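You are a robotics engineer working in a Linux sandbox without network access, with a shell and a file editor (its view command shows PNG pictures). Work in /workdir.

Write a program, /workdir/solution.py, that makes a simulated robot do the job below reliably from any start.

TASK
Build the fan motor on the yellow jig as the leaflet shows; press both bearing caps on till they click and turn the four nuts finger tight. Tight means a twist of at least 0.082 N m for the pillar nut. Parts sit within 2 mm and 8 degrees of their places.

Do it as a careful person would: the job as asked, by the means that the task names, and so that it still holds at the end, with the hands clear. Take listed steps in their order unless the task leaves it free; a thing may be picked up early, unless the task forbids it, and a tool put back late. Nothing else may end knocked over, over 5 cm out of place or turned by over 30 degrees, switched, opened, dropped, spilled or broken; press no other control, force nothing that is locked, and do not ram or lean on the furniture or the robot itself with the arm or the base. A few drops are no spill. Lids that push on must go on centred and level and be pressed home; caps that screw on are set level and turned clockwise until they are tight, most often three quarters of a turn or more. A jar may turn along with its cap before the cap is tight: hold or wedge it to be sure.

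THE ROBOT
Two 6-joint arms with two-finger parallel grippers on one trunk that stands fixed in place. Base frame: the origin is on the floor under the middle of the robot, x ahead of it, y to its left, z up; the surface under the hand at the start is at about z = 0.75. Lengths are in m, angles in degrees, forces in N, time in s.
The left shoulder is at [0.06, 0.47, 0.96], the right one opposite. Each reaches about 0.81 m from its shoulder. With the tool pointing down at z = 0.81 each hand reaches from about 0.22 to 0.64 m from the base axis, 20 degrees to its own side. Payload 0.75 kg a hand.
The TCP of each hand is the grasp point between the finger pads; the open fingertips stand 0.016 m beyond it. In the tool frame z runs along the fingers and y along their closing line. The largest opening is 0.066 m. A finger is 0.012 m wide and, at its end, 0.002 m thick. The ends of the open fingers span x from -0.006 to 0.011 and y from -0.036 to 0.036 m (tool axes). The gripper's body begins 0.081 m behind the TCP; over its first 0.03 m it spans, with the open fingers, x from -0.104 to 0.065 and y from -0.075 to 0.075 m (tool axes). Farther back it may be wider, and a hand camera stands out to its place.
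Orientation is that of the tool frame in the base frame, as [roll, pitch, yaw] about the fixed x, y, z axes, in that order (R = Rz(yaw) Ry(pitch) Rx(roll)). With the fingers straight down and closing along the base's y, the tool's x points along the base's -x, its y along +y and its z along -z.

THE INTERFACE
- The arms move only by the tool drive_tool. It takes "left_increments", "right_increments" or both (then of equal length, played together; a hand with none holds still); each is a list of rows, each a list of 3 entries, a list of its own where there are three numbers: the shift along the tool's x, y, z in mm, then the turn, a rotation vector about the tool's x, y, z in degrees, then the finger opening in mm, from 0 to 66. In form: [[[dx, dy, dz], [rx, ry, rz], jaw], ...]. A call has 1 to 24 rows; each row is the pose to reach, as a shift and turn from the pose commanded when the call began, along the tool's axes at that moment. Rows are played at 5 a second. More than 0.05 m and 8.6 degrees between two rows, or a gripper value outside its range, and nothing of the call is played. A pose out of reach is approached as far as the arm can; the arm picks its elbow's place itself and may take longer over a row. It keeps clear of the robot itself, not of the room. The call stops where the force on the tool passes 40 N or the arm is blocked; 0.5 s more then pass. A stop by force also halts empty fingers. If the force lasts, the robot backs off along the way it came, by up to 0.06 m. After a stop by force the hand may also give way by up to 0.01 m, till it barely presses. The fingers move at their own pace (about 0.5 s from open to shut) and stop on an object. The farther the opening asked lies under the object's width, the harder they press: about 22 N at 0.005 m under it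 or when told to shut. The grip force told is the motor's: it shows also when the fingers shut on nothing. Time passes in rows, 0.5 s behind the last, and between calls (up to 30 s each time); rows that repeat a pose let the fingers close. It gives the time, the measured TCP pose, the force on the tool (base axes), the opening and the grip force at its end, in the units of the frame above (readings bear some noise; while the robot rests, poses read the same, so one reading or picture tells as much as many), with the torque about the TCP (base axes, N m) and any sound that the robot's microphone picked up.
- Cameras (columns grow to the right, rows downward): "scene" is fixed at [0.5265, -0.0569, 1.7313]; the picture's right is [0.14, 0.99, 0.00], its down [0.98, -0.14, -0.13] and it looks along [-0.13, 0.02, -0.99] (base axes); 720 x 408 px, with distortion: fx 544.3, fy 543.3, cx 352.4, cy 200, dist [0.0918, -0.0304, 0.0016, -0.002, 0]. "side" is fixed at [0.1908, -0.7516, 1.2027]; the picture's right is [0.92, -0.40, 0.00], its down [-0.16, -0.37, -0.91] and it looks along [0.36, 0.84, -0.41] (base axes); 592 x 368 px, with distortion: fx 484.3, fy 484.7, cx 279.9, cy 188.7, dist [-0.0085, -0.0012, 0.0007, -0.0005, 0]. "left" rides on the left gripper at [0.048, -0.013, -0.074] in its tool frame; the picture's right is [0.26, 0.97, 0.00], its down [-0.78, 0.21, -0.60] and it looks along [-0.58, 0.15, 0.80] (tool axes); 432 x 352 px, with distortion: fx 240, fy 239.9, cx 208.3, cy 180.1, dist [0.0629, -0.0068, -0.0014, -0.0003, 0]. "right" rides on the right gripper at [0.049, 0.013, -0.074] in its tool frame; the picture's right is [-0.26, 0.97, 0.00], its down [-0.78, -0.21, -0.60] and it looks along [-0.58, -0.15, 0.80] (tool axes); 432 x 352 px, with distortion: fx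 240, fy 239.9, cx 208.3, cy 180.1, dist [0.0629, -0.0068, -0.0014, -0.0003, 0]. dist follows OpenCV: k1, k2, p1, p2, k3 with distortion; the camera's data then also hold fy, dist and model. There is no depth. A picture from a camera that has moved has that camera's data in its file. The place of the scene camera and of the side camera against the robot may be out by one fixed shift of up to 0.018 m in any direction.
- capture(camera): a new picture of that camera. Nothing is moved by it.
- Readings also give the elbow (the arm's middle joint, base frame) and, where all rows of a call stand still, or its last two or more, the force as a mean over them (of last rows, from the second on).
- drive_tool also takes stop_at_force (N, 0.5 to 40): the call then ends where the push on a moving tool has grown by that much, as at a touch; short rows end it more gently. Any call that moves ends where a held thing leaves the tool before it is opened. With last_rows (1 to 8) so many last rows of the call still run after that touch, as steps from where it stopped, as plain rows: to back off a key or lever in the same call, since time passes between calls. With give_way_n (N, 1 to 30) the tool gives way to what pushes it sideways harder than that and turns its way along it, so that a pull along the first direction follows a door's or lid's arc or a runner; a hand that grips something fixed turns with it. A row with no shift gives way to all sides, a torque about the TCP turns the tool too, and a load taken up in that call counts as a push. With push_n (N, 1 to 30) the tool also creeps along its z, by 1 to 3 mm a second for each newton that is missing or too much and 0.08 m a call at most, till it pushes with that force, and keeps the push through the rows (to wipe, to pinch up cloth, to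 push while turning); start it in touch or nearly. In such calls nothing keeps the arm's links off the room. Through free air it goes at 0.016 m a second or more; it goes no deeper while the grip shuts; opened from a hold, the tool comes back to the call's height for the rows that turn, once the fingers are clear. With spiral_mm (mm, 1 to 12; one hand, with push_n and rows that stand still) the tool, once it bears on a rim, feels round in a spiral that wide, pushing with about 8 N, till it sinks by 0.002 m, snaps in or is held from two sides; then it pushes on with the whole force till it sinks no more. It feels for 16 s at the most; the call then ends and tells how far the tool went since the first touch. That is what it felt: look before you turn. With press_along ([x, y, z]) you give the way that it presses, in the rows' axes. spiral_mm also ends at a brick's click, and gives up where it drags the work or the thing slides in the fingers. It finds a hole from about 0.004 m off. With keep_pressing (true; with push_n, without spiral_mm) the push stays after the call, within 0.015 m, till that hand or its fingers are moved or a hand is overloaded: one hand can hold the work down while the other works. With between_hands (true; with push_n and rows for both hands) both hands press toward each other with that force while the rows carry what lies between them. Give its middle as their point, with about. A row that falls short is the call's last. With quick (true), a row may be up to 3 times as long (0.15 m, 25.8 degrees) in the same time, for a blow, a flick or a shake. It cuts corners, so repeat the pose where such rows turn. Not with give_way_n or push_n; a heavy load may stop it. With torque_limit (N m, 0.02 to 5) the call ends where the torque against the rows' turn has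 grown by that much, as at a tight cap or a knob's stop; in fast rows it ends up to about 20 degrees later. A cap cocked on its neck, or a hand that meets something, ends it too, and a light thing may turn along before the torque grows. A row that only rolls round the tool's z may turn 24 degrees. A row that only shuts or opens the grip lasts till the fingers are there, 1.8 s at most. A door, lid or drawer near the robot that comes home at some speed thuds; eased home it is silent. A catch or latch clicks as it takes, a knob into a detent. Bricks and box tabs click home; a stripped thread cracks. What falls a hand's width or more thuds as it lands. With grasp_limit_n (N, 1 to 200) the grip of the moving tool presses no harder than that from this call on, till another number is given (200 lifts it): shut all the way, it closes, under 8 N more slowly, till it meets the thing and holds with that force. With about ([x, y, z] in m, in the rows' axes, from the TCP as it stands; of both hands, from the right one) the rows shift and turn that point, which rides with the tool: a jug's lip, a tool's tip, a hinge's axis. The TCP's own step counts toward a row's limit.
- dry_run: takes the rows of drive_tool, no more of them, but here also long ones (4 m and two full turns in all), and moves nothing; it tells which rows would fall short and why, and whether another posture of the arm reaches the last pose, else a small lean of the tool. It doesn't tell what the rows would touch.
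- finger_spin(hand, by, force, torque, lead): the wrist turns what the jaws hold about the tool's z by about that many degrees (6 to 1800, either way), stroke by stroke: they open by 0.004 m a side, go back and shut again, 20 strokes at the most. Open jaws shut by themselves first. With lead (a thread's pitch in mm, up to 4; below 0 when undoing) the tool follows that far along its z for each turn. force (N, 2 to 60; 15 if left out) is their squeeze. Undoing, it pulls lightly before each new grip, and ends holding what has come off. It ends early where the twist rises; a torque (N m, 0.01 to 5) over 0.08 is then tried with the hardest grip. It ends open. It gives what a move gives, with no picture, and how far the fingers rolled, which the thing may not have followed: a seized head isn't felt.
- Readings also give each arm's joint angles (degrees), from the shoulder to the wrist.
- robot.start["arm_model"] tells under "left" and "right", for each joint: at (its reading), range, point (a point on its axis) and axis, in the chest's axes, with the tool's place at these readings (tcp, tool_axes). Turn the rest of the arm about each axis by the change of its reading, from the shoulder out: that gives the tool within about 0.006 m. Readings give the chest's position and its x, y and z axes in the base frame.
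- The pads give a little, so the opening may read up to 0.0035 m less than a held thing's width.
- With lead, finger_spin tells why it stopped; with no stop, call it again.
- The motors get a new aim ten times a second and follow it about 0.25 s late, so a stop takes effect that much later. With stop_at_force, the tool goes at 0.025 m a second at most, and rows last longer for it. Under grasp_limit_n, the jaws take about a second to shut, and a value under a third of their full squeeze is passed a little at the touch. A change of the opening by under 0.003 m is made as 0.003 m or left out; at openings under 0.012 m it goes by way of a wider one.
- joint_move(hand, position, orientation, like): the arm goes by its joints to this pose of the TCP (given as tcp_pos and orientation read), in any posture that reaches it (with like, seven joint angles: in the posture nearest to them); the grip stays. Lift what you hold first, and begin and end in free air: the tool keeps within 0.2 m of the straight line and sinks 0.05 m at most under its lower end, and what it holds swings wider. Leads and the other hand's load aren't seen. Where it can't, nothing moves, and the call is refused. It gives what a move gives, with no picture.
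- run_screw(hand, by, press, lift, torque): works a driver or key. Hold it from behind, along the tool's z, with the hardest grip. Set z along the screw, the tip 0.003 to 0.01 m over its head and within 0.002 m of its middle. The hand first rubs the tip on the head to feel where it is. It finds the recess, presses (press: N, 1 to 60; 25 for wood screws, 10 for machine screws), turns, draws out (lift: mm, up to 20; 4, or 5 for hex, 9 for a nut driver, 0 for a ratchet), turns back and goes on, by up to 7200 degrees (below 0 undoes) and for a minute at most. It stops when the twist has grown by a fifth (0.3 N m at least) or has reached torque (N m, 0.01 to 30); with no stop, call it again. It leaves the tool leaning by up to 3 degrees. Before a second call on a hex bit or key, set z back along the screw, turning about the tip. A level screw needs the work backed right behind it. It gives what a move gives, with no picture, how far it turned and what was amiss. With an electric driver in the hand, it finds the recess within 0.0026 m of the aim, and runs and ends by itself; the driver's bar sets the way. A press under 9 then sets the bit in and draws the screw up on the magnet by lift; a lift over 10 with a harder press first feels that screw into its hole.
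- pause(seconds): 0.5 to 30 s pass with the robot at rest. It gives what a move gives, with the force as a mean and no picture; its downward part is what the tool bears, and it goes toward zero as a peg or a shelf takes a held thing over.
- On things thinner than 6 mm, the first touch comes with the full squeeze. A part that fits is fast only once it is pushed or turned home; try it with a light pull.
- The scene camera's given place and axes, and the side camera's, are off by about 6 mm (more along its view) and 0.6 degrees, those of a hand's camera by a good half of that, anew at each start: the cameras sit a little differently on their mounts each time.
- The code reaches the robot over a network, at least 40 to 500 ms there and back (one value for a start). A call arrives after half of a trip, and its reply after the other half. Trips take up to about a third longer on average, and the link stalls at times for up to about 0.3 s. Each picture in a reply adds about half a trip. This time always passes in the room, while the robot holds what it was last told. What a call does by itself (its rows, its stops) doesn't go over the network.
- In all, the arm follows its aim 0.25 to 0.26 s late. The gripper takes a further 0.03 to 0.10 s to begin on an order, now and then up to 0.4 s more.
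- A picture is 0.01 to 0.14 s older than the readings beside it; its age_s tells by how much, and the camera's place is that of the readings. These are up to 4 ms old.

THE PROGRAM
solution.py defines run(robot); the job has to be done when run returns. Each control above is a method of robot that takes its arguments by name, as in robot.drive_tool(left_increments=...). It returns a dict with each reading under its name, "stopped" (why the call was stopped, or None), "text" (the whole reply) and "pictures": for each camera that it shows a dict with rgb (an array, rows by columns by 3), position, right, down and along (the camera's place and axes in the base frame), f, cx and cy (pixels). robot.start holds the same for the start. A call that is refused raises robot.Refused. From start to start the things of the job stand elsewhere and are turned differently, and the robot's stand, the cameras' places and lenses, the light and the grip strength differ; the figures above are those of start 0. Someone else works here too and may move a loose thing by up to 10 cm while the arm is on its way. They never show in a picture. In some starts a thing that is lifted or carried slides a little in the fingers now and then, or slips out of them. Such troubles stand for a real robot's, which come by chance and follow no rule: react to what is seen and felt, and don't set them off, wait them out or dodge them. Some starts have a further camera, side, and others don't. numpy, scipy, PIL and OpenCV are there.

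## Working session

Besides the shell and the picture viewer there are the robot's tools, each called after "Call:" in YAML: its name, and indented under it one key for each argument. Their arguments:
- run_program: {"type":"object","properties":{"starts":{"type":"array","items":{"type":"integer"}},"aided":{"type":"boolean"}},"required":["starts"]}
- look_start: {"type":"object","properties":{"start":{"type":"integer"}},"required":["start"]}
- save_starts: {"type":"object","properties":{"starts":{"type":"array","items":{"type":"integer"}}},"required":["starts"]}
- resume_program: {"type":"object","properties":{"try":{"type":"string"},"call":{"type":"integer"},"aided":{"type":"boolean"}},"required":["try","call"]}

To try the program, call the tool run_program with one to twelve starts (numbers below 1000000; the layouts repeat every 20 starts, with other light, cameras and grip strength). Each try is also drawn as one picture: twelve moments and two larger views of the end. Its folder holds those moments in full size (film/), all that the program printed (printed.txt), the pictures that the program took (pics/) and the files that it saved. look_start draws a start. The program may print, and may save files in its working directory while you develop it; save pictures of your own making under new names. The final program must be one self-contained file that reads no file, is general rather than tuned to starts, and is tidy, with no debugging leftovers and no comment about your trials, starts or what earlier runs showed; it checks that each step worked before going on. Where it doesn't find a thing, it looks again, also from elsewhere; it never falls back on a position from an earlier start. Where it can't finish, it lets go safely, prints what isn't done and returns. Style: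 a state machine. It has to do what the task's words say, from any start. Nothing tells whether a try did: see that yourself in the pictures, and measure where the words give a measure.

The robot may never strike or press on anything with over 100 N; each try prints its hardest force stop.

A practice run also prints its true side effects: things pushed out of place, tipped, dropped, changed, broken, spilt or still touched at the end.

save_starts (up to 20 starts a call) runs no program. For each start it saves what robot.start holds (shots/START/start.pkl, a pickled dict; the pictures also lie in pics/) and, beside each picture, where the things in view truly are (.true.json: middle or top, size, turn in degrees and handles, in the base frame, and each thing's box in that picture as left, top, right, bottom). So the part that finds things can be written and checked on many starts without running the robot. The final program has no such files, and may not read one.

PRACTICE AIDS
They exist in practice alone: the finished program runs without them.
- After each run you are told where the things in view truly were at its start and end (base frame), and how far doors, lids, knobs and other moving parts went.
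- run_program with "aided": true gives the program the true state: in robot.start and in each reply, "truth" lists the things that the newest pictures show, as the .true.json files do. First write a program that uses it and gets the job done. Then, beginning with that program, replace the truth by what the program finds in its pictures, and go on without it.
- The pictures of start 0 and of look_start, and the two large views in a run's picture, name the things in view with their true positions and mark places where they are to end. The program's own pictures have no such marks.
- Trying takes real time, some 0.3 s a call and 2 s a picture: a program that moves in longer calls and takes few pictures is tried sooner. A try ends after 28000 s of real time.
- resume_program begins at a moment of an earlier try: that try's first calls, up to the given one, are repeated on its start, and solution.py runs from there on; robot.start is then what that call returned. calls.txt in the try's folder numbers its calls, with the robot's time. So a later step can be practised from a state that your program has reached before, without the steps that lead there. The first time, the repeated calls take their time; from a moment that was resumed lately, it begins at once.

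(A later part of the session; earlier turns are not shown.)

```bash
cd /workdir; cat src/e_plan.py src/f_map.py
```

```text
class Step(NamedTuple):
    """A step of the leaflet. Heights are those of the part's underside over the mat."""
    name: str
    hand: str
    tilts: tuple
    grip: tuple
    width: float
    stages: tuple
    low: float
    rest: float
    at: tuple = (0, 0)


RODS, SHAFT = ('jig', ROD_TOP, .55), 139.5
ROD_ORDER = [(ROD_PITCH * x, ROD_PITCH * y) for x, y in ((1, 1), (1, -1), (-1, 1), (-1, -1))]
STEPS = [
    Step('rear bell', 'right', (22, 28, 35), (10, 5.9), 58.1, (RODS,), 21.5, 23.8),
    Step('bush', 'left', (37, 40), (7.2, 7.8), 14.5, (('rear bell', 28, .7),), 25.5, 27.5),
    Step('felt', 'left', (37, 40), (5.8, 7.8), 22.8, (('bush', 38, .5),), 29, 29.5),
    Step('cap', 'left', (37, 40), (10, 7), 29.4, (('rear bell', 37.2, .55),), 28, 28.6),
    Step('stator', 'right', (49, 45), (11, 5.9), 58.1, (RODS,), 41.3, 43.2),
    Step('armature', 'left', (48, 44), (66, 5.9), 7.1, (('rear bell', 72, .5),), 40, 42.6),
    Step('spacer', 'left', (41, 45), (7, 7), 15, (('armature', SHAFT, .5),), 64, 65),
    Step('front bell', 'right', (28, 35), (10, 5.9), 58.1, (('armature', SHAFT - 16, .8), RODS), 61, 63.3),
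    Step('bush', 'right', (28, 35, 41), (5, 7), 14.5, (('armature', SHAFT, .4),), 81.3, 83.6),
    Step('felt', 'right', (28, 35, 41), (4, 7), 22.8, (('armature', SHAFT, 1.5), ('bush', 94.2, .5)), 83, 85.4),
    Step('cap', 'right', (28, 35, 41), (7, 7), 29.4, (('armature', SHAFT, .8), ('bush', 93, .55)), 82.5, 84.2),
    *[Step('washer', 'right', (22, 28, 34, 40), (-.5, 7.5), 12.8, (RODS,), 88, 83.6, at) for at in ROD_ORDER],
    *[Step('nut', 'right', (25, 30, 35, 40, 45), (13, 5.9), 12.2, (RODS,), 89, 86.2, at) for at in ROD_ORDER],
]
TIP = 16.1
OPEN_HAND = cKDTree(hand_skin(OPEN))
HAND_SKETCH = OPEN_HAND.data[np.unique((OPEN_HAND.data // 14).astype(int), axis=0, return_index=True)[1]]


def apart(one, other):
    """The least distance between two hands at these poses, up to 60 mm."""
    (R, p), (A, b) = one, other
    if np.linalg.norm(p - b) > 520:
        return 60.
    return min(OPEN_HAND.query((HAND_SKETCH @ R.T + p - b) @ A, distance_upper_bound=60)[0].min(), 60.)


def ease(q):
    """How well the arm moves at these joint angles: 1 is at ease, below 0 it is too near a limit or a singularity."""
    return min(1, (q[2] - 33) / 14, (q[4] - 14) / 14, (122 - q[4]) / 10, (66 - q[1]) / 4,
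               (165 - abs(q[3])) / 20, (165 - abs(q[5])) / 20)


def grasp_pose(step, point, heading, tilt):
    """The tool's pose with the fingertips on a step's part that stands at a point."""
    R = attitude(heading, tilt)
    return R, point + step.grip[0] * UP - R @ [step.grip[1], 0, TIP]


def rate_grasp(arm, step, point, heading, tilt, hands, bodies, ups):
    """How good a grasp is for the arm and for the room round the fingers, also some way above: 1 at best, below 0 bad."""
    R, p = grasp_pose(step, point, heading, tilt)
    score = min(ease(arm.joints(R, p + up * UP)) for up in (ups[0], ups[-1]))
    for hand, up in product(hands, ups):
        if score > -.3:
            score = min(score, (clearance(R, p + up * UP, hand, bodies, 6) + 1) / 6)
    return score


def best_heading(arm, step, point, yaw, tilt, gaps, bodies, ups):
    """The best of the headings from which an arm can hold a part at a point, with its score."""
    ahead, period = bearing(point - arm.shoulder), KINDS[step.name].period
    headings = ahead + wrap(yaw + np.arange(0, 360, period or 5) - ahead)
    hands = [hand_skin(min(gap, OPEN)) for gap in gaps]
    liked = 0 if period == 90 else ahead
    return max((rate_grasp(arm, step, point, h, tilt, hands, bodies, ups) - abs(h - liked) / 400, h)
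               for h in headings if abs(h - ahead) < 75)


def widest_stroke(arm, step, point, tilt, bodies):
    """The widest clockwise sweep of headings over which an arm can turn a nut: its span and its first heading.
    Since the shutting fingers square the nut, more than a whole number of flats gains nothing."""
    hands, best, span = [hand_skin(gap) for gap in (step.width - 1, step.width + 8)], (0, 0), -5
    for h in bearing(point - arm.shoulder) + np.arange(-80, 81, 5):
        span = span + 5 if rate_grasp(arm, step, point, h, tilt, hands, bodies, (-1, 6)) > .3 else -5
        best = max(best, (span, h))
    span = min(best[0], 120 if best[0] >= 120 else 60)
    return span, best[1] - (best[0] - span) / 2


def upright(part, heading, yaw):
    """The tool's axes that hold a part upright, at about this heading and, if the part is square, at this yaw."""
    up = part.R[:, 2]
    y = unit(np.array([0, 1., 0]) - up * up[1])
    R = Rz(heading) @ np.array([np.cross(y, up), y, up])
    return Rz(wrap(yaw - bearing(R @ part.R[:, 0]), 90)) @ R if KINDS[part.name].period == 90 else R


def vantage(arm, point, heading, tilt, height=235):
    """The pose from which a hand's camera, at this height over a point, sees it clear of the fingers."""
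    R = attitude(heading, tilt)
    ray = R @ arm.mount.R @ [0, -.3, 1]
    return R, point + ray * height / ray[2] - R @ arm.mount.p


def lookout(arm, parts, worker, bodies):
    """A pose from which a hand's camera sees some parts from the side while the other hand goes through its poses."""
    X = np.concatenate([patch_points(part) for part in parts])
    X[:, 2] += max(0, parts[0].shape.slabs[:, 6].min() - KINDS[parts[0].name].patch[2])
    point, eye, (A, b) = X.mean(0), arm.mount.p, worker[0]
    across = unit((point - A @ eye - b)[:2])
    choices = []
    for heading, tilt, away, dip in product(bearing(point - arm.shoulder) + np.arange(-50, 51, 10), (15, 25, 35, 45, 55),
                                            (140, 160, 185, 220), (0, 12, 22)):
        R = attitude(heading, tilt)
        ray = R @ arm.mount.R @ [0, -np.sin(np.radians(dip)), np.cos(np.radians(dip))]
        choices.append((away / 60 + 2 * abs(unit(ray[:2]) @ across) + abs(ray[2] + .5) * 2 + dip / 60,
                        R, point - ray * away - R @ eye))
    best, screens = (np.inf, None, None), bodies + fingers(Frame(A, b), 2 * KINDS[parts[0].name].radius)
    for cost, R, p in sorted(choices, key=lambda c: c[0]):
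        if (cost < best[0] and ease(arm.joints(R, p)) > .2 and all(apart((R, p), pose) > 28 for pose in worker)
                and clearance(R, p, OPEN_HAND.data, bodies) > 20):
            hidden = 1 - unhidden(X, R @ eye + p, screens + fingers(Frame(R, p), OPEN)).mean()
            best = min(best, (cost + 3 * hidden, R, p), key=lambda c: c[0])
    return best[1:] if best[1] is not None else None
TABLE_HEIGHT, TRAY_HEIGHT = 750., 8.
CELL = 2.
GRID = np.stack(np.meshgrid(np.arange(220, 760, CELL), np.arange(-520, 520, CELL), indexing='ij'), -1)


def tints(view):
    """Each pixel's colour against the mat's, which is the commonest blue of the first picture of a camera."""
    if not hasattr(view, 'tint'):
        c = np.log(view.img + 8) @ np.float32([[1 / 3, 1, -.5], [1 / 3, 0, 1], [1 / 3, -1, -.5]])
        owner = getattr(view, 'arm', view)
        if not hasattr(owner, 'mat_colour'):
            owner.mat_colour = np.median(c[c[..., 1] < np.percentile(c[..., 1], 2) + .15], axis=0)
        view.tint = c - owner.mat_colour
    return view.tint


def likeness(view, colour):
    """How near each pixel is to a colour, from 0 to 1."""
    if colour not in view.likenesses:
        d = (tints(view) - np.float32(colour)) / np.float32([.45, .14 + .16 * colour[1], .04 + .03 * colour[1]])
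        view.likenesses[colour] = np.exp(-.5 * (d * d).sum(2))
    return view.likenesses[colour]


def from_above(view, image, z):
    """A picture as it would lie on the grid at this height; 0 where the camera doesn't see."""
    C = view.local(np.dstack([GRID, np.full(GRID.shape[:2], z)]))
    return view.sample(image, view.pixels(C)) * (C[..., 2] > 30)


def ring_mean(plan, r0, r1):
    n = int(r1 / CELL) + 1
    r = np.hypot(*np.mgrid[-n:n + 1, -n:n + 1]) * CELL
    kernel = np.clip(np.minimum(r - r0, r1 - r) / CELL + .8, 0, 1)
    return cv2.filter2D(plan, -1, kernel / kernel.sum())


def peaks(score, radius, least, most):
    """The places of the highest maxima of a score on the grid."""
    size = 2 * int(radius / CELL) + 1
    cells = np.argwhere((score == cv2.dilate(score, np.ones((size, size)))) & (score > least))
    return [GRID[i, j] for i, j in sorted(cells, key=lambda c: -score[c[0], c[1]])[:most]]


def guess_jig(view):
    """Roughly where a view shows a yellow block with blue around it."""
    z, jig = TABLE_HEIGHT + TRAY_HEIGHT, KINDS['jig']
    yellow = ring_mean(from_above(view, likeness(view, jig.colour), z + JIG_TOP / 3), 0, 50)
    blue = ring_mean(from_above(view, likeness(view, (0, 0, 0)), z), 70, 100)
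    return [np.r_[xy, z] for xy in peaks(yellow * np.minimum(blue * 4, 1), 60, .2, 1)]


def patch_points(body):
    r0, r1, z = KINDS[body.name].patch
    R, p = body.world()
    r, a = np.meshgrid(np.sqrt(np.linspace(r0 ** 2, r1 ** 2, 4)), np.arange(16) * np.pi / 8)
    return np.c_[(r * np.cos(a)).ravel(), (r * np.sin(a)).ravel(), np.full(r.size, z)] @ R.T + p


def resemblance(views, body, things):
    """How well the pictures bear a body out: the shares of its edges and of its colour, and the pixels of edge in view."""
    others = [b for b in things if b is not body]
    edges, colour, X = np.zeros(2), [], patch_points(body)
    for view in views:
        share, length = Edges(view, [body], others).seek(1.5).agreement()
        edges += share * length, length
        uv = view.project(X)
        uv = uv[view.inside(uv) & view.clear(X, others)]
        if len(uv):
            colour += list(view.sample(likeness(view, KINDS[body.name].colour), uv))
    return edges[0] / max(edges[1], 1), np.mean(colour) if colour else 0., edges[1]


def credit(views, body, things):
    """From 0 to 1: how sure it is that the pictures show this body."""
    edges, colour, length = resemblance(views, body, things)
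    return edges * min(colour / .4, 1) ** .7 * min(length / 50, 1)


def stand_loose(body, shift):
    """Let a fit slide and turn a standing part."""
    return body.loosen((shift, shift, .01), (.01, .01, 3 * shift if KINDS[body.name].period else .01))


def try_out(view, name, p, things, shift, lean=.01):
    """The body of a kind, near a place, that fits a view best."""
    kind, bodies = KINDS[name], []
    for yaw in np.arange(0, kind.period or 1, 22.5):
        body = Body(kind.shape, Rz(yaw), p, name=name).loosen(shift, (lean, lean, 10 if kind.period else .01))
        search([(view, [body])], body, things, tries=80 if lean < 1 else 400)
        found = fit([(view, [body])], [body], things, spans=(2.5, 1.5))[0]
        bodies.append((np.prod(found.agreement()) / (found.agreement()[1] + 30), body))
    return max(bodies, key=lambda b: b[0])[1].fix()


class Bench:
    """What is known of the mat, the jig and the parts."""

    def __init__(self, p):
        self.jig = Body(KINDS['jig'].shape, p=p, name='jig')
        self.things, self.stands = [self.jig], []
        self.mat = Frame(p=p)
        self.mat_half = np.zeros(2)

    def outline(self, views):
        """Find the mat's rectangle: the blue that reaches the jig."""
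        z = self.jig.p[2]
        blue = np.any([from_above(v, likeness(v, (0, 0, 0)), z) > .45 for v in views], axis=0)
        labels = cv2.connectedComponents(cv2.morphologyEx(np.uint8(blue), cv2.MORPH_OPEN, np.ones((4, 4))))[1]
        near = np.bincount(labels[np.linalg.norm(GRID - self.jig.p[:2], axis=2) < 110])
        mat = np.isin(labels, 1 + np.nonzero(near[1:] > 60)[0])
        if mat.any():
            middle, size, turn = cv2.minAreaRect(np.float32(GRID[mat]))
            self.mat = Frame(Rz(wrap(turn, 90)), (*middle, z))
            self.mat_half = np.roll(size, int(round((turn - wrap(turn, 90)) / 90))) / 2

    def off_mat(self, xy):
        """How far these places lie outside the mat; below 0 on it."""
        return (np.abs((xy - self.mat.p[:2]) @ self.mat.R[:2, :2]) - self.mat_half).max(-1)

    def floor(self, xy):
        return self.jig.p[2] - TRAY_HEIGHT * (self.off_mat(xy) > 0)

    def anchor(self, views, jigs):
        """Fix the jig between the places where the hands' views have it, and the views against it."""
        self.jig.p = np.r_[np.mean([jig.p[:2] for jig in jigs], axis=0), self.jig.p[2]]
        self.jig.R = Rz(wrap(bearing(jigs[0].R[:, 0]), 90))
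        for view, jig in zip(views, jigs):
            turn = self.jig.R @ Rz(90 * round((bearing(jig.R[:, 0]) - bearing(self.jig.R[:, 0])) / 90)) @ jig.R.T
            view.tool.R, view.tool.p = turn @ view.tool.R, turn @ (view.tool.p - jig.p) + self.jig.p
        self.jig.loosen((40, 40, 5), (.01, .01, 20))
        fit([(view, [self.jig]) for view in views], [self.jig] + [view.tool for view in views], spans=(3, 3, 2, 1.5))
        self.jig.fix()

    def built(self):
        return [b for b in self.things if self.jig in b.chain()]

    def loose(self, name=None):
        return [b for b in self.things if b.parent is None and b is not self.jig and name in (None, b.name)]

    def obstacles(self, but=None):
        return [b for b in self.built() + self.loose() + self.stands if b is not but]

    def shaken(self):
        """The jig, freed for a fit as far as work on it may have moved it."""
        return self.jig.loosen((1.2, 1.2, .01), (.01, .01, 1.5))

    def drop(self, body):
        self.things = [b for b in self.things if b is not body]

    def forget(self, views, least):
        """Drop the loose parts that aren't where these views should show them."""
        for body in self.loose():
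            if resemblance(views, body, self.things)[2] > 40 and credit(views, body, self.things) < least:
                self.drop(body)

    def notice_gaps(self, views):
        """Drop the loose parts in whose place these views show the bare mat."""
        for body, view in product(self.loose(), views):
            X = patch_points(body)
            if body in self.things and view.inside(view.project(X)).all() and view.local(X)[:, 2].min() > 30:
                bare = view.sample(likeness(view, (0, 0, 0)), view.project(X))
                if np.mean(bare > .5) > .7 and resemblance([view], body, self.things)[0] < .3:
                    print(f'a {body.name} has been moved')
                    self.drop(body)

    def missing(self):
        return [name for name, kind in KINDS.items() if sum(b.name == name for b in self.things) < kind.count]

    def discover(self, views, names):
        """Add the parts of these kinds that some views show on the mat and that aren't known yet."""
        guesses, z = [], self.jig.p[2]
        for name, view in product(names, views):
            kind = KINDS[name]
            r0, r1, height = kind.patch
            plan = from_above(view, likeness(view, kind.colour), z + kind.stand + height)
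            score = ring_mean(plan, r0, r1) - .7 * ring_mean(plan, kind.radius + 4, kind.radius + 10)
            score = cv2.GaussianBlur(score, (0, 0), 1.2) * (self.off_mat(GRID) < 0)
            bodies = [Body(kind.shape, p=(*xy, z + kind.stand), name=name) for xy in peaks(score, kind.radius * 1.5, .14, 14)]
            for body in [b for b in bodies if self.vacant(view, b)][:kind.count + 2]:
                if not any(b.name == name and np.linalg.norm(b.p - body.p) < 12 and s > .55 for s, b, _ in guesses):
                    body = try_out(view, name, body.p, self.things, (4.5, 4.5, .01))
                    if credit([view], body, self.things) > .25:
                        fit([(v, [body]) for v in views], [stand_loose(body, 3)], self.things, spans=(2.5, 1.5))
                        guesses.append((credit(views, body.fix(), self.things), body, view))
        for score, body, view in sorted(guesses, key=lambda g: -g[0]):
            if score > .42 and body.name in self.missing() and self.vacant(view, body):
                self.things.append(body)
                if body.name == 'armature':
                    self.stands.append(Body(ARMATURE_BLOCK, p=np.r_[body.p[:2], z]))

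    def vacant(self, view, body):
        """Whether nothing that is known accounts for the place where a view shows this body."""
        X = patch_points(body)
        behind = X + unit(X - view.frame.world()[1]) * 100
        return view.clear(behind, self.things).mean() > .6 and view.inside(view.project(X)).mean() > .6

    def adjust(self, views):
        """Fit the loose parts and some views together."""
        bodies = [stand_loose(b, 3) for b in self.loose()]
        fit([(v, self.things) for v in views], bodies + [v.tool for v in views], spans=(3, 2.5, 2, 1.5))
        for b in bodies:
            b.fix()

    def complete(self, views):
        """Look for the missing parts, the large ones first."""
        for least in (10, 0, 0):
            self.discover(views, [name for name in self.missing() if KINDS[name].radius > least])
```

```bash
cd /workdir; sed -n 1,330p src/g_job.py
```

```text
MOST_STRAIN = 3.15
THREAD_PITCH, FINGER_TIGHT, SPANNER = .8, .082, 11.2


class State(Enum):
    SURVEY = auto()
    CHOOSE = auto()
    FIND = auto()
    PICK = auto()
    HAND_OVER = auto()
    FIT = auto()
    CHECK = auto()
    PRESS = auto()
    TIGHTEN = auto()
    NEXT = auto()
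    RECOVER = auto()
    FINISH = auto()


class Plan(NamedTuple):
    score: float
    arm: Arm
    part: Body
    tilt: float
    take: float
    give: float
    spot: np.ndarray = None


class Stroke(NamedTuple):
    arm: Arm
    tilt: float
    span: float
    first: float


def require(condition, otherwise):
    if not condition:
        raise Trouble(otherwise)


class Hands:
    """The two arms at the bench: seeing, and moving clear of the things and of each other."""

    def __init__(self, robot):
        self.robot, self.bench = robot, None
        self.arms = [Arm(robot, 'left'), Arm(robot, 'right')]

    def other(self, arm):
        return self.arms[arm is self.arms[0]]

    def see(self, arms, *loose):
        """Take pictures with these hands, and fit the hands and some loosened bodies to them."""
        views = [arm.look() for arm in arms]
        tools = {arm: Frame(*arm.pose()) for arm in self.arms} | {view.arm: view.tool for view in views}
        things = self.bench.things
        for arm, tool in tools.items():
            if arm.load:
                arm.load.parent = tool
        for view in views:
            view.screens += fingers(tools[self.other(view.arm)], self.other(view.arm).gap)
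            self.register(view, [b for b in things if b in self.bench.obstacles() and (b not in loose or b is self.bench.jig)])
        for body in loose:
            search([(view, [b for b in things if body in b.chain()]) for view in views], body, things, tries=100)
        fit([(view, things) for view in views], [view.tool for view in views] + list(loose), spans=(3, 2, 1.5))
        for view in views:
            view.arm.learn(view)
        for body in loose:
            body.fix()
        self.bench.notice_gaps(views)
        return views

    def register(self, view, landmarks):
        """Find a view's place among some landmarks; if it fits badly where it should be, also farther off."""
        trials = []
        for spread in (1, 4):
            search([(view, landmarks)], view.arm.expect(view, spread).tool, self.bench.things, tries=60 * spread)
            share = fit([(view, landmarks)], [view.tool], self.bench.things, spans=(3, 2))[0].agreement()[0]
            trials.append((share - .02 * spread, view.tool.R, view.tool.p, view.tool.prior))
            if share > .6:
                break
        _, view.tool.R, view.tool.p, view.tool.prior = max(trials, key=lambda trial: trial[0])

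    def room(self, arm, pose, hand):
        """How far a hand at a pose is from the things and from the mat."""
        R, p = pose
        return min(clearance(R, p, hand, self.bench.obstacles(), 15), (hand @ R[2]).min() + p[2] - self.bench.jig.p[2] - 4)

    def route(self, arm, R, p, jaw):
        """Joint readings up, across and down to a pose, as three lists."""
        A, b = arm.pose(arm.goal)
        hands = [hand_skin(arm.gap, arm.load)] + ([] if arm.load else [hand_skin(jaw)])
        for z in max(b[2], p[2]) + np.arange(0, 200, 10):
            start, end = np.r_[b[:2], z], np.r_[p[:2], z]
            q0, q1 = arm.joints(A, start), arm.joints(R, end)
            way = np.linspace(q0, q1, arm.rows_between(q0, q1, 12, 5) + 1)
            if all(self.room(arm, arm.pose(q), hand) > 11 for q in way for hand in hands):
                break
        return (arm.line(A, start, 14) if z > b[2] + 1 else [], arm.swing(q0, q1),
                arm.line(R, p, 18, (R, end)) if z > p[2] + 1 else [])

    def travel(self, arm, R, p, jaw=None, alone=False):
        """Go to a pose over the things; the other hand gives way first if it has to."""
        jaw = arm.jaw if jaw is None else jaw
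        up, across, down = self.route(arm, R, p, jaw)
        if not alone:
            self.make_room(arm, [arm.pose(q) for q in up + across + down])
        arm.follow(up + across + down, [arm.jaw] * len(up) + [jaw] * len(across + down))

    def make_room(self, arm, poses):
        other = self.other(arm)
        there = other.pose()
        if not other.load and min(apart(pose, there) for pose in poses) < 14:
            self.withdraw(other)

    def withdraw(self, arm):
        """Draw a hand back to its own side."""
        z = self.bench.jig.p[2]
        self.travel(arm, attitude(30 * arm.side, 25), np.array([400, -250 * arm.side, z + 180]), OPEN, alone=True)

    def back_off(self, arm):
        """Rise from a part that has been let go, to where the camera sees it."""
        R, p = arm.pose(arm.goal)
        arm.go(R, p + 20 * UP, pace=7)
        self.travel(arm, R, p + 25 * UP - 70 * R[:, 2], OPEN)

    def watch(self, arm, parts, worker):
        """Bring a hand's camera to where it sees these parts while the other hand works."""
        pose = lookout(arm, parts, worker, self.bench.obstacles())
        if pose is None:
            self.withdraw(arm)
        elif np.linalg.norm(pose[1] - arm.pose()[1]) > 12 or np.linalg.norm(to_rv(pose[0] @ arm.pose()[0].T)) > 4:
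            self.travel(arm, *pose, OPEN)

    def lift(self, arm, height):
        """Raise what a hand has gripped; far out, where the shoulder is too weak for it, by the other joints."""
        R, p = arm.pose(arm.goal)
        if arm.strain(arm.goal) < MOST_STRAIN:
            arm.go(R, p + height * UP, pace=8)
            if arm.q[1] < arm.goal[1] + 1.5:
                return
            arm.halt()
        inward, hand = bearing(arm.shoulder - p), hand_skin(arm.gap, arm.load)
        paths = [self.hauling(arm, inward + turn) for turn in (0, -20, 20)]
        path = max(paths, key=lambda path: min(min(self.room(arm, arm.pose(q), hand) for q in path[4:]), 8))
        self.make_room(arm, [arm.pose(q) for q in path])
        arm.follow(path)

    @staticmethod
    def hauling(arm, direction):
        """Joint readings up and then along a direction, with the shoulder still and the hand yawing instead."""
        (R, p), yaw, path = arm.pose(arm.goal), 0, []
        for shift in [7.5 * UP] * 4 + [Rz(direction) @ [7.5, 0, 0]] * 16:
            p = p + shift
            while arm.joints(Rz(yaw) @ R, p)[1] < arm.goal[1] and abs(yaw) < 70:
                yaw -= .25 * arm.side
            path.append(arm.joints(Rz(yaw) @ R, p))
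            path[-1][1] = arm.goal[1]
        return path

    def let_go(self, arm, jaw):
        """Open a hand on what it has set down."""
        arm.load.parent = Frame(*arm.pose())
        arm.load.move_to(None)
        heavy, arm.load, arm.weight = arm.weight > 1, None, 0.
        if heavy:
            arm.follow([arm.goal])
        arm.grip(min(jaw, OPEN), grasp_limit_n=200)


class Job(Hands):
    """The state machine that builds the motor. Each state's method returns the next state."""

    def __init__(self, robot):
        super().__init__(robot)
        self.state, self.failed, self.plan, self.unseen = State.SURVEY, None, None, []
        self.done = self.troubles = self.clicks = 0
        self.attitude = np.eye(3)

    def run(self):
        while self.state:
            self.state = self.advance()

    def advance(self):
        try:
            return getattr(self, self.state.name.lower())()
        except (Trouble, self.robot.Refused) as trouble:
            print(f'{self.state.name.lower()}, step {self.done + 1}: {trouble}')
            self.troubles += 1
            if self.state is State.FINISH:
                return None
            if self.state is not State.RECOVER:
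                self.failed = self.state
            return State.RECOVER if self.troubles < 5 else State.FINISH

    @property
    def step(self):
        return STEPS[self.done]

    def axis(self, guide, height):
        """The point, at a height over the mat, on the line along which a guide takes the step's part."""
        R, p = self.guide(guide).world()
        p = p + R @ [*self.step.at, 0]
        return p + R[:, 2] * (self.bench.jig.p[2] + height - p[2]) / R[2, 2]

    def guide(self, name):
        return max((b for b in self.bench.built() if b.name == name), key=lambda b: b.world()[1][2])

    def seat(self, height):
        return self.axis(self.step.stages[-1][0], height)

    def carrying(self, point, yaw=None):
        """The tool's pose that holds the part upright at a point. A small part may lean a little."""
        R = upright(self.plan.part, self.plan.give, bearing(self.bench.jig.R[:, 0]) if yaw is None else yaw)
        if KINDS[self.step.name].weight or np.linalg.norm(to_rv(R @ self.attitude.T)) > 3:
            self.attitude = R
        return self.attitude, point - self.attitude @ self.plan.part.p

    def held_at(self, point=np.zeros(3)):
        """Where a point of the held part is, by the arm's readings."""
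        R, p = self.plan.arm.pose()
        return R @ (self.plan.part.R @ point + self.plan.part.p) + p

    def held_height(self):
        return self.held_at()[2] - self.bench.jig.p[2]

    def holds(self, arm):
        return -4.5 < arm.gap - self.step.width < 2

    def look_round(self, across, heading, tilt, ahead=0):
        """Bring each hand's camera over its own side of the mat."""
        mat = self.bench.mat
        reach = np.abs(mat.R[1, :2]) @ self.bench.mat_half
        for arm in self.arms:
            self.travel(arm, *vantage(arm, mat.p + [ahead, -arm.side * across * reach, 0], heading * arm.side, tilt), OPEN)

    def survey(self):
        """Find the jig, the mat and the parts."""
        for arm in self.arms:
            arm.halt()
        guesses = []
        for camera in self.robot.start['pictures']:
            if not guesses:
                pic = self.robot.capture(camera=camera)['pictures'][camera]
                guesses = guess_jig(View(pic, Frame(camera_axes(pic), np.array(pic['position']) * 1000)))
        require(guesses, 'no camera shows the jig')
        self.bench = bench = Bench(guesses[0])
        views, jigs = zip(*[self.sight_jig(arm) for arm in self.arms])
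        bench.anchor(views, jigs)
        for view in views:
            view.arm.learn(view)
        views = list(views) + self.see(self.arms)
        bench.outline(views)
        bench.discover(views, [name for name in bench.missing() if KINDS[name].radius > 10])
        bench.adjust(views)
        self.look_round(.59, 50, 12)
        views += self.see(self.arms)
        bench.adjust(views)
        bench.forget(views, .55)
        bench.complete(views)
        bench.adjust(views)
        bench.outline(views)
        for view in views[-2:]:
            view.arm.learn(view)
        return State.CHOOSE

    def sight_jig(self, arm):
        """A hand's first view of the jig, and the jig as it shows there. The hand ends over its own side of the mat."""
        middle = self.bench.jig.p
        for aside, heading in ((30, 30), (0, 45), (70, 15)):
            self.travel(arm, *vantage(arm, middle + [25, -arm.side * aside, 0], heading * arm.side, 25), OPEN)
            view = arm.look()
            for p in guess_jig(view):
                jig = try_out(view, 'jig', p, [], 13, lean=3.5)
                if credit([view], jig, []) > .65:
                    self.travel(arm, *vantage(arm, middle + [25, -arm.side * 140, 0], 15 * arm.side, 25), OPEN)
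                    return view, jig
        raise Trouble(f'the {arm.name} hand does not see the jig')

    def find(self):
        """Look for the missing parts from one place after another."""
        for place in ((.46, 15, 25), (.59, 50, 12), (.25, 30, 15), (.75, 0, 10), (.4, 20, 5, -60), (.45, 35, 20, 50)):
            self.look_round(*place)
            self.bench.complete(self.see(self.arms))
            if not self.bench.missing():
                break
        self.unseen = self.bench.missing()
        require(self.bench.loose(self.step.name), f'no {self.step.name} is to be seen')
        return State.CHOOSE

    def weigh_up(self, arm, part, spot=None):
        """The best way for an arm to take a part to its seat, or to a spot on the table."""
        step, bench, plans = self.step, self.bench, []
        bodies = bench.obstacles(part)
        for tilt in step.tilts:
            taking, take = best_heading(arm, step, part.p, bearing(part.R[:, 0]), tilt, [step.width + 12], bodies, (0, 25, 50))
            if spot is not None:
                giving, give = best_heading(arm, step, spot, 0, tilt, [step.width + 6], bodies, (0, 25, 50))
            elif step.name == 'nut':
                span, give = widest_stroke(arm, step, self.seat(step.rest), tilt, bodies)
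                giving = .2 + span / 300 if span else -1
            else:
                giving, give = best_heading(arm, step, self.seat(step.low + 3), bearing(bench.jig.R[:, 0]), tilt,
                                            [step.width, step.width + 5], bodies, (0, 10, 25, 45, 65))
            plans.append(Plan(min(taking, giving) - .08 * len(plans), arm, part, tilt, take, give, spot))
            if plans[-1].score > .6:
                break
        return max(plans, key=lambda plan: plan.score)

    def table_spot(self):
        """A free place on the table before the mat, which both arms reach."""
        bench, kind = self.bench, KINDS[self.step.name]
        places = [np.array([x, y]) for x in np.arange(500, 280, -4.) for y in (0, 40, -40, 80, -80)]
        places = [xy for xy in places if bench.off_mat(xy) > 56
                  and all(np.linalg.norm(b.p[:2] - xy) > 80 for b in bench.loose() if b is not self.plan.part)]
        xy = min(places, key=lambda xy: np.linalg.norm(xy - [500, 0]) + abs(xy[1]))
        return np.r_[xy, bench.floor(xy) + FOOT.get(self.step.name, 0)]

    def choose(self):
        """Decide which part to take with which arm; where neither reaches both it and its seat, it is handed over."""
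        parts = self.bench.loose(self.step.name)
        if not parts or set(self.bench.missing()) - set(self.unseen):
            return State.FIND
        pairs = sorted(product(self.arms, parts),
                       key=lambda pair: (pair[0].name != self.step.hand, np.linalg.norm(pair[1].p - pair[0].shoulder)))
        plans = []
        for arm, part in pairs:
            plan = self.weigh_up(arm, part)
            plans.append(plan._replace(score=plan.score - .4 * (arm.name != self.step.hand)))
            if plans[-1].score > .1:
```

```bash
cd /workdir; sed -n 330,601p src/g_job.py; cat dev/wrap.py dev/brief.py dev/rp.py
```

```text
            if plans[-1].score > .1:
                break
        self.plan = max(plans, key=lambda plan: plan.score)
        if self.plan.score < -.1:
            spot = self.table_spot()
            self.plan = max((self.weigh_up(arm, part, spot) for arm, part in pairs
                             if np.linalg.norm(part.p - spot) > 30), key=lambda plan: plan.score, default=self.plan)
        require(self.plan.score > -.3, f'the {self.step.name} is out of reach')
        return State.PICK

    def post_watcher(self):
        """Put the free hand where it sees the part go on."""
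        step, plan = self.step, self.plan
        heights = [entry for _, entry, _ in step.stages[::-1]]
        parts = [Body(plan.part.shape, p=self.seat(z), name=step.name) for z in heights]
        worker = [grasp_pose(step, self.seat(z), plan.give, plan.tilt) for z in heights + [step.low, 125, 160]]
        worker.append((worker[0][0], worker[0][1] + 25 * UP - 70 * worker[0][0][:, 2]))
        self.watch(self.other(plan.arm), parts, worker)

    def pick(self):
        """Grip the part and lift it."""
        step, plan, bench = self.step, self.plan, self.bench
        arm, part, kind = plan.arm, plan.part, KINDS[step.name]
        R, p = grasp_pose(step, part.p, plan.take, plan.tilt)
        self.travel(arm, R, p + 25 * UP, min(step.width + 13, OPEN))
        views = self.see([arm], part.loosen((2, 2, .3), (.01, .01, 5 if kind.period else .01)))
        if credit(views, part, bench.things) < .35:
            bench.drop(part)
            bench.discover(views, [step.name])
            raise Trouble(f'the {step.name} is not where it was')
        heading = plan.take + (wrap(bearing(part.R[:, 0]) - plan.take, kind.period) if kind.period else 0)
        miss = arm.settle(*grasp_pose(step, part.p, heading, plan.tilt), *((1.2, 1.2) if kind.weight else (.8, .7)))
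        require(miss[2] < 3, f'the fingers do not get down to the {step.name}')
        arm.grip(0, grasp_limit_n=2 if step.name == 'felt' else 200)
        require(self.holds(arm), f'the fingers have not shut on the {step.name}')
        part.move_to(Frame(*arm.pose()))
        part.p[1] = 0
        arm.load, arm.weight, arm.goal = part, kind.weight, arm.q
        self.lift(arm, 50 if step.name == 'armature' else 30)
        self.track([arm])
        return State.FIT if plan.spot is None else State.HAND_OVER

    def track(self, arms, *loose):
        """See how the held part sits in the fingers."""
        arm, part = self.plan.arm, self.plan.part
        R, p = part.R, part.p
        for shift, turn in ((1, 3.5), (4, 12)):
            require(self.holds(arm), f'the {part.name} has left the fingers')
            part.R, part.p = R, p
            views = self.see(arms, part.loosen((shift, .35 * shift, shift), (turn / 2, turn, turn / 2)), *loose)
            if resemblance(views, part, self.bench.things)[0] > .42:
                return
            loose = ()
        raise Trouble(f'the {part.name} is not seen in the fingers')

    def set_down(self, spot):
        """Stand the held part on a spot and let go of it."""
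        arm, part = self.plan.arm, self.plan.part
        self.travel(arm, *self.carrying(spot + 12 * UP, 0))
        self.track([arm])
        arm.go(*self.carrying(spot - 3 * UP, 0), pace=3)
        self.let_go(arm, self.step.width + 12)
        part.R = Rz(bearing(part.R[:, 0]))
        self.back_off(arm)
        self.see([arm], part.loosen((2, 2, 1.5), (.01, .01, 3)))

    def hand_over(self):
        """Leave the part where the other arm reaches it."""
        self.set_down(self.plan.spot)
        return State.CHOOSE

    def enter(self, guide, entry, tolerance):
        """Centre the held part over a guide and start it on."""
        arm, part, step = self.plan.arm, self.plan.part, self.step
        nose = min(part.shape.slabs[:, 5].min(), 0) * UP
        low = max(entry - 7, step.low)
        on = max(entry - 3, step.rest + 2.5, low + 3.5)
        for attempt in range(3):
            for _ in range(3):
                arm.settle(*self.carrying(self.axis(guide, entry + 4)), tolerance, 1.5, part.R @ nose + part.p)
                self.track(self.arms, *self.loosened(guide))
                if np.hypot(*(self.held_at(nose) - self.axis(guide, entry))[:2]) < tolerance + .2:
                    break
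            arm.sink(max(self.held_height() - low, 1))
            if self.held_height() > on:
                self.wiggle(self.axis(guide, low))
            if self.held_height() <= on:
                return
            arm.go(*self.carrying(self.axis(guide, entry + 10)), pace=5)
        raise Trouble(f'the {step.name} does not go on')

    def loosened(self, guide):
        """The guide, freed for a fit as far as it has play."""
        body = self.guide(guide)
        if guide == 'armature':
            return [body.loosen((.3, .3, .3), (.7, .7, .01))]
        return [body.loosen((.4, .4, .2), .01)] if guide == 'bush' else []

    def wiggle(self, point):
        """Feel round a point with the held part."""
        R, p = self.carrying(point)
        arm = self.plan.arm
        arm.follow([arm.joints(R, p + Rz(a) @ [r, 0, 0]) for r in (1, 1.6, 2.2) for a in np.arange(7) * 360 / 7]
                   + [arm.joints(R, p)])

    def fit(self):
        """Bring the held part over its seat and lower it all the way."""
        arm, step = self.plan.arm, self.step
        guide, entry, _ = step.stages[0]
        self.post_watcher()
        self.travel(arm, *self.carrying(self.axis(guide, max(entry, ROD_TOP) + 17)))
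        self.track(self.arms, *self.loosened(guide))
        self.clicks = arm.clicks
        for stage in step.stages:
            self.enter(*stage)
        if step.name == 'nut':
            return State.TIGHTEN
        if step.low < step.stages[-1][1] - 7:
            arm.go(*self.carrying(self.seat(step.low)), pace=6)
        if self.held_height() > step.low + 5.5:
            self.wiggle(self.seat(step.low))
        self.let_go(arm, step.width + (8 if KINDS[step.name].weight else 5))
        self.back_off(arm)
        return State.CHECK

    def check(self):
        """See that the part sits in its place."""
        step, part, bench = self.step, self.plan.part, self.bench
        seat, square = self.seat(step.rest), KINDS[step.name].period == 90
        part.R, part.p = bench.jig.R.copy(), seat.copy()
        views = self.see(self.arms, part.loosen((1.2, 1.2, 2), (2.5, 2.5, 2 if square else .01)))
        off = part.p - seat
        require(resemblance(views, part, bench.things)[0] > .4, f'the {step.name} is not seen in its place')
        require(np.hypot(*off[:2]) < 2.5 and abs(off[2]) < 2.5 and slant(part.R) < 8, f'the {step.name} is not seated')
        if step.name != 'armature':
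            part.R = Rz(bearing(part.R[:, 0]))
        part.move_to(bench.jig)
        return State.PRESS if step.name == 'cap' else State.NEXT

    def press(self):
        """Press the cap with the fingertips, harder and harder, till it clicks."""
        arm, cap = self.plan.arm, self.plan.part
        R = attitude(self.plan.give, self.plan.tilt)
        p = cap.world()[1] + cap.shape.slabs[0, 6] * UP - R @ [10.9, 0, TIP]
        self.travel(arm, R, p + 15 * UP, 18)
        self.see(self.arms, cap.loosen((.5, .5, .5), .01))
        p = cap.world()[1] + cap.shape.slabs[0, 6] * UP - R @ [10.9, 0, TIP]
        arm.settle(R, p + 4 * UP, .8, 1.5)
        arm.sink(4)
        aim, give = arm.aim, -np.degrees(arm.forward(arm.q)[2][2]) / 1000 / PRESS_STIFFNESS
        for force in (6, 11, 16, 21, 26, 31):
            arm.drive([aim + give * (force - 2.5), aim + give * force])
            if (arm.clicks > self.clicks and force > 10) or arm.force[2] > 32:
                break
        arm.drive([aim + give * force / 2, aim])
        self.back_off(arm)
        require(arm.clicks > self.clicks, 'the cap has not clicked')
        self.see(self.arms, cap.loosen((.5, .5, 1), .01))
        return State.NEXT

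    def arc(self, grip, height):
        """Joint readings along a clockwise stroke round the nut."""
        headings = np.linspace(grip.first, grip.first - grip.span, int(grip.span / 7) + 2)
        return [grip.arm.joints(*grasp_pose(self.step, self.seat(height), h, grip.tilt)) for h in headings]

    def unwind(self, arm, arc):
        """Open the fingers and go back to the start of a stroke."""
        reached = np.linalg.norm(arc - arm.goal, axis=1).argmin()
        arm.follow([arm.goal] * 2 + arc[reached::-1], self.step.width + 8)

    def spin(self, grip, height):
        """One stroke with the fingers barely shut, like a spanner's, so that they don't drag the jig about."""
        arc, arm = self.arc(grip, height), grip.arm
        turn, back = [arm.goal] * 2 + arc[1:], [arc[-1]] * 2 + arc[-2::-1]
        try:
            arm.follow(turn + back, [SPANNER] * len(turn) + [self.step.width + 8] * len(back))
        except Slip:
            self.unwind(arm, arc)

    def wrench(self, grip, height, jaw):
        """One slow stroke with the fingers told to shut this far. Returns the twists and the openings that were read."""
        arc, arm, readings = self.arc(grip, height), grip.arm, []
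        with suppress(Slip):
            arm.grip(jaw)
            for q in arc[1:]:
                arm.follow([q])
                readings.append((arm.torque[2], arm.gap))
        self.unwind(arm, arc)
        return np.reshape(readings, (-1, 2)).T

    def nut_height(self, arm, height):
        """See how far down its rod the nut is."""
        nut, bench = self.plan.part, self.bench
        arm.jump(arm.goal)
        bench.things.remove(nut)
        view, = self.see([arm], bench.shaken())
        found = try_out(view, 'nut', self.seat(height), bench.things, (.3, .3, 1.5))
        nut.R, nut.p, nut.parent = found.R, found.p, None
        bench.things.append(nut.move_to(bench.jig))
        require(resemblance([view], nut, bench.things)[0] > .45, 'the nut is not seen on its rod')
        return nut.p[2]

    def tighten(self):
        """Run the nut down by strokes about its rod, till it stands still and the fingers slip over its corners."""
        step, plan, bench = self.step, self.plan, self.bench
        seat, bodies = self.seat(step.rest), bench.obstacles(plan.part)
        if plan.arm.load:
            self.let_go(plan.arm, step.width + 8)
            plan.part.move_to(bench.jig)
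        height = plan.part.p[2]
        grip = max((Stroke(arm, tilt, *widest_stroke(arm, step, seat, tilt, bodies)) for arm in self.arms for tilt in step.tilts),
                   key=lambda g: g.span + 12 * (g.arm is plan.arm) + 6 * (g.tilt == plan.tilt))
        arm = grip.arm
        self.make_room(arm, [arm.pose(q) for q in self.arc(grip, height)])
        R, p = grasp_pose(step, self.seat(height), grip.first, grip.tilt)
        if np.linalg.norm(to_rv(R @ arm.pose()[0].T)) > 4 or np.linalg.norm(p - arm.pose()[1]) > 8:
            if arm is not plan.arm:
                self.withdraw(plan.arm)
            self.travel(arm, R, p + 22 * UP, step.width + 8)
            self.see([arm])
            arm.settle(*grasp_pose(step, self.seat(height), grip.first, grip.tilt), 1, 1.5)
        height = self.nut_height(arm, height)
        strokes = 3 if grip.span > 60 else 6
        for _ in range(16):
            for k in range(strokes):
                self.spin(grip, max(height - k / strokes * THREAD_PITCH, step.rest))
            before, height = height, self.nut_height(arm, max(height - THREAD_PITCH, step.rest))
            if height < step.rest + 1 and before - height < .3:
                break
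        require(height < step.rest + 1, 'the nut does not run down')
        grip = grip._replace(span=min(grip.span, 60))
        self.wrench(grip, height, step.width + 8)
        for k in range(3):
            twists, gaps = self.wrench(grip, height, 0)
            self.nut_height(arm, height)
        self.back_off(arm)
        return State.NEXT

    def next(self):
        print(f'step {self.done + 1} is done: {self.step.name}')
        self.done, self.troubles = self.done + 1, 0
        return State.CHOOSE if self.done < len(STEPS) else State.FINISH

    def recover(self):
        """Get clear of the things and take the step up again from where it stands."""
        if self.failed in (State.SURVEY, State.CHOOSE, State.FIND):
            return State.SURVEY if self.failed is State.SURVEY else State.FIND
        arm, part, bench = self.plan.arm, self.plan.part, self.bench
        if arm.load and self.holds(arm):
            return State.FIT if self.plan.spot is None else State.HAND_OVER
        if arm.load:
            self.let_go(arm, self.step.width + 5)
        else:
            arm.grip(min(max(arm.gap, self.step.width + 5), OPEN), grasp_limit_n=200)
        self.back_off(arm)
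        if self.failed in (State.PRESS, State.TIGHTEN):
            return self.failed
        bench.drop(part)
        return State.CHOOSE

    def finish(self):
        """Set down what is held, draw both hands back and tell what isn't done."""
        print('not done:', ', '.join(step.name for step in STEPS[self.done:]) or 'nothing')
        for arm in self.arms:
            if arm.load:
                self.set_down(self.table_spot())
        for arm in self.arms if self.bench else ():
            self.withdraw(arm)


def run(robot):
    Job(robot).run()
"""dev wrapper round core.Job: logs, overlays, checkpoints"""
import pickle,sys,os,time,glob,traceback,builtins
from core import *
import core
np.set_printoptions(precision=2,suppress=True,linewidth=220)
def log(*a): builtins.print(*a,file=open('log.txt','a'))
class Tap:
    def __init__(s,robot,n=0): s.r=robot; s.n=n; s.start=robot.start; s.Refused=robot.Refused; s.clock=0
    def __getstate__(s): return dict(n=s.n,clock=s.clock)
    def __setstate__(s,d): s.__dict__.update(d)
    def __getattr__(s,k):
        if k.startswith('__') or k in('r','n','clock'): raise AttributeError(k)
        f=getattr(s.r,k)
        def g(**kw):
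            try: o=f(**kw)
            except s.Refused as e:
                s.n+=COUNT_REFUSED; builtins.print(s.n,k,'REFUSED',str(e)[:150],file=open('trace.txt','a')); raise
            s.n+=1
            if k!='capture':
                s.clock=o['clock']
                extra=[l for l in o['text'].split('\n') if not l.startswith(('clock','left_','right_','chest','stops so','stopped in','left joints','right joints'))]
                n=kw.get('hand') or ('left' if 'left_increments' in kw else 'right')
                builtins.print(s.n,k[:5],n[0],len(kw.get(n+'_increments',())),o['clock'],np.array(o[n+'_tcp_pos'])*1000,o[n+'_joint angles'],o[n+'_wrist_force'],o[n+'_wrist_torque'][2],o[n+'_finger_gap'],file=open('trace.txt','a'))
                if extra or o['stopped']: log('   !!',s.n,k,str(o['stopped'])[:120],str(extra)[:300])
            return o
        return g
COUNT_REFUSED=1
def draw(view,bodies,others=(),s=2,crop=None,gamma=.7,span=2,flip=True):
    im=cv2.resize((255*(view.rgb[...,::-1]/255.)**gamma).astype(np.uint8),None,fx=s,fy=s,interpolation=cv2.INTER_CUBIC)
    if bodies:
      e=Edges(view,bodies,others).seek(span); r=e.misses()
      for uv,w,m in zip(e.uv,e.weight/np.maximum(e.share,1e-6),r):
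        c=(0,255,0) if w>.3 and abs(m)<.7 else ((0,255,255) if w>.3 else (255,0,255))
        cv2.circle(im,tuple(np.round((uv+.5)*s-.5).astype(int)),0 if s<3 else 1,c,-1)
    if crop is not None:
        x,y,w,h=[int(v*s) for v in crop]; x=max(0,min(x,im.shape[1]-w)); y=max(0,min(y,im.shape[0]-h)); im=im[y:y+h,x:x+w]
    return np.ascontiguousarray(im[::-1,::-1]) if flip else im
View.__getstate__=lambda s:{k:v for k,v in s.__dict__.items() if k not in('img','gx','gy','nearest','tint','likenesses')}
def _set(s,d):
    s.__dict__.update(d); View.__init__(s,dict(rgb=s.rgb,f=s.focal[0],fy=s.focal[1],cx=s.centre[0],cy=s.centre[1],dist=s.dist),s.frame,s.screens)
View.__setstate__=_set
_settle=Arm.settle
def settle(a,*x,**k):
    n=a.robot.n; m=_settle(a,*x,**k); log('   ',a.robot.n,'settle',a.name[0],a.robot.n-n,m); return m
Arm.settle=settle
_sink=Arm.sink
def sink(a,d):
    p=a.pose()[1]; _sink(a,d); log('   ',a.robot.n,'sink',round(d,1),a.pose()[1]-p,'F',a.force)
Arm.sink=sink
def say(*a): log('>>>',*a); (builtins.print(*a) if 'is done' not in str(a) else None)
core.print=say
class Dev(Job):
    keep=True
    def see(s,arms,*loose):
        before=[(b.R.copy(),b.p.copy()) for b in loose]
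        os.makedirs('see',exist_ok=True)
        views=super().see(arms,*loose); T=s.bench.things; J=s.bench.jig.p
        t='    %d see'%s.robot.n
        for v in views:
            e=Edges(v,T).seek(1.5); d=v.tool.offset(); t+=' %s %.2f/%d sur %s %.1f'%(v.arm.name[0],*e.agreement(),d[:3].round(1),np.degrees(np.linalg.norm(d[3:])))
        for b,(R,p) in zip(loose,before):
            t+=' | %s %.2f %.2f %d moved %s %s at %s %s'%(b.name,*resemblance(views,b,T),(b.p-p).round(1),to_rv(b.R@R.T).round(0),(b.world()[1]-J).round(1),to_rv(b.world()[0]).round(0))
        log(t); s.last=views
        if s.keep: cv2.imwrite('see/%04d.jpg'%s.robot.n,np.hstack([draw(v,T) for v in views]),[1,88])
        return views
    def advance(s):
        if s.state in(State.CHOOSE,State.FIT,State.TIGHTEN,State.RECOVER,State.PRESS,State.CHECK):
            s.last=None; os.makedirs('st',exist_ok=True); pickle.dump(s,open('st/%d.pkl'%s.robot.n,'wb'))
        log(s.robot.n,'t=%d'%s.robot.clock,s.state.name,s.done,STEPS[min(s.done,18)].name)
        was=s.state; r=super().advance()
        if was is State.CHOOSE and r is State.PICK: p=s.plan; log('    plan %.2f'%p.score,p.arm.name,p.part.p,p.tilt,round(p.take),round(p.give),p.spot)
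        if was in(State.SURVEY,State.FIND) and s.bench: log('    map',s.bench.jig.p,round(bearing(s.bench.jig.R[:,0]),1),s.bench.mat.p,s.bench.mat_half,'missing',s.bench.missing(),[(b.name,*b.p.round().astype(int).tolist()[:2]) for b in s.bench.loose()])
        if s.done>=getattr(s,'until',99): return None
        return r
    def wrench(s,g,h,jaw):
        r=super().wrench(g,h,jaw); log('   ',s.robot.n,'wrench',g.arm.name[0],jaw,np.round(g[1:]),r[0],r[1].round(1)); return r
    def nut_height(s,arm,h):
        r=super().nut_height(arm,h); log('   ',s.robot.n,'nut height',round(r,2),round(bearing(s.plan.part.R[:,0])%60),np.round(resemblance(s.last,s.plan.part,s.bench.things),2),'jig',s.bench.jig.p[:2],round(bearing(s.bench.jig.R[:,0]),1)); return r
    def wiggle(s,p):
        super().wiggle(p); log('   ',s.robot.n,'wiggled',round(s.held_height(),1))
def go(robot,run=None,call=None,until=99,state=None):
    if run:
        j=pickle.load(open(glob.glob('/workdir/runs/%s*'%run)[0]+'/st/%d.pkl'%call,'rb')); t=j.robot; t.r,t.start,t.Refused=robot,robot.start,robot.Refused
        for b in j.bench.things: b.shape=KINDS[b.name].shape
        if 'built' in j.bench.__dict__:
            for b in j.bench.__dict__.pop('built')[1:]: b.move_to(j.bench.jig)
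        if state: j.state=State[state]
    else: j=Dev(Tap(robot))
    j.until=until
    try: j.run()
    except Exception: log(traceback.format_exc()); builtins.print(traceback.format_exc()[-700:])
    builtins.print('END',j.robot.n,j.robot.clock,'done',j.done)
"""compact view of a log: brief.py run [from [to]]"""
import sys,re,glob
def short(l):
    l=l.strip(); l=re.sub(r'\s+',' ',l); l=l.replace('[ ','[').replace(' ]',']').replace('-0. ','0 ').replace('-0.]','0]'); l=re.sub(r'(\d)\.([ \]])',r'\1\2',l)
    return l.replace('moved ','mv').replace('sur ','').replace(' see ',' ')
if __name__=='__main__':
  a=int(sys.argv[2]) if len(sys.argv)>2 else 0; b=int(sys.argv[3]) if len(sys.argv)>3 else 1e9; n=0
  for l in open(glob.glob('/workdir/runs/'+sys.argv[1].replace('_','_start')+'/log.txt')[0]):
    m=re.match(r'\s*(!! )?(\d+) ',l); n=int(m.group(2)) if m else n
    if a<=n<=b: print(short(l)[:230])
"""offline replay of pictures"""
import sys,pickle,re,json,glob; sys.path.insert(0,'/workdir/dev')
from wrap import *
import wrap as W
W.log=print
def pics(d):
    calls=[l.split() for l in open(d+'/calls.txt')]
    caps=[int(c[0]) for c in calls if c[-1]=='capture']; F=[f for f in sorted(glob.glob(d+'/pics/*.json')) if '/000_' not in f]
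    return dict(zip(caps,F)) if len(caps)==len(F) else dict(zip(caps[::-1],F[::-1]))
def load(f):
    p=json.load(open(f)); p['rgb']=cv2.imread(f[:-4]+'png')[...,::-1].copy(); return p
class Rep:
    Refused=RuntimeError
    def __init__(s,d,n): s.P=pics(d); s.n=n; s.clock=0
    def capture(s,camera):
        s.n+=1; assert camera in s.P[s.n],(s.n,s.P[s.n]); p=load(s.P[s.n]); a=s.job.arms[camera=='right']
        R=camera_axes(p)@rv(CAMERA_MOUNT[camera][0]).T; a.q=a.inverse(R,np.array(p['position'])*1000-R@CAMERA_MOUNT[camera][1])
        return {'pictures':{camera:p}}
def job(run,st,n):
    d=glob.glob('/workdir/runs/'+run+'*')[0]; j=pickle.load(open(d+'/st/%d.pkl'%st,'rb')); r=Rep(d,n); r.job=j; j.robot=r; j.keep=False
    for a in j.arms: a.robot=r
    for b in j.bench.things: b.shape=KINDS[b.name].shape
    return j
```

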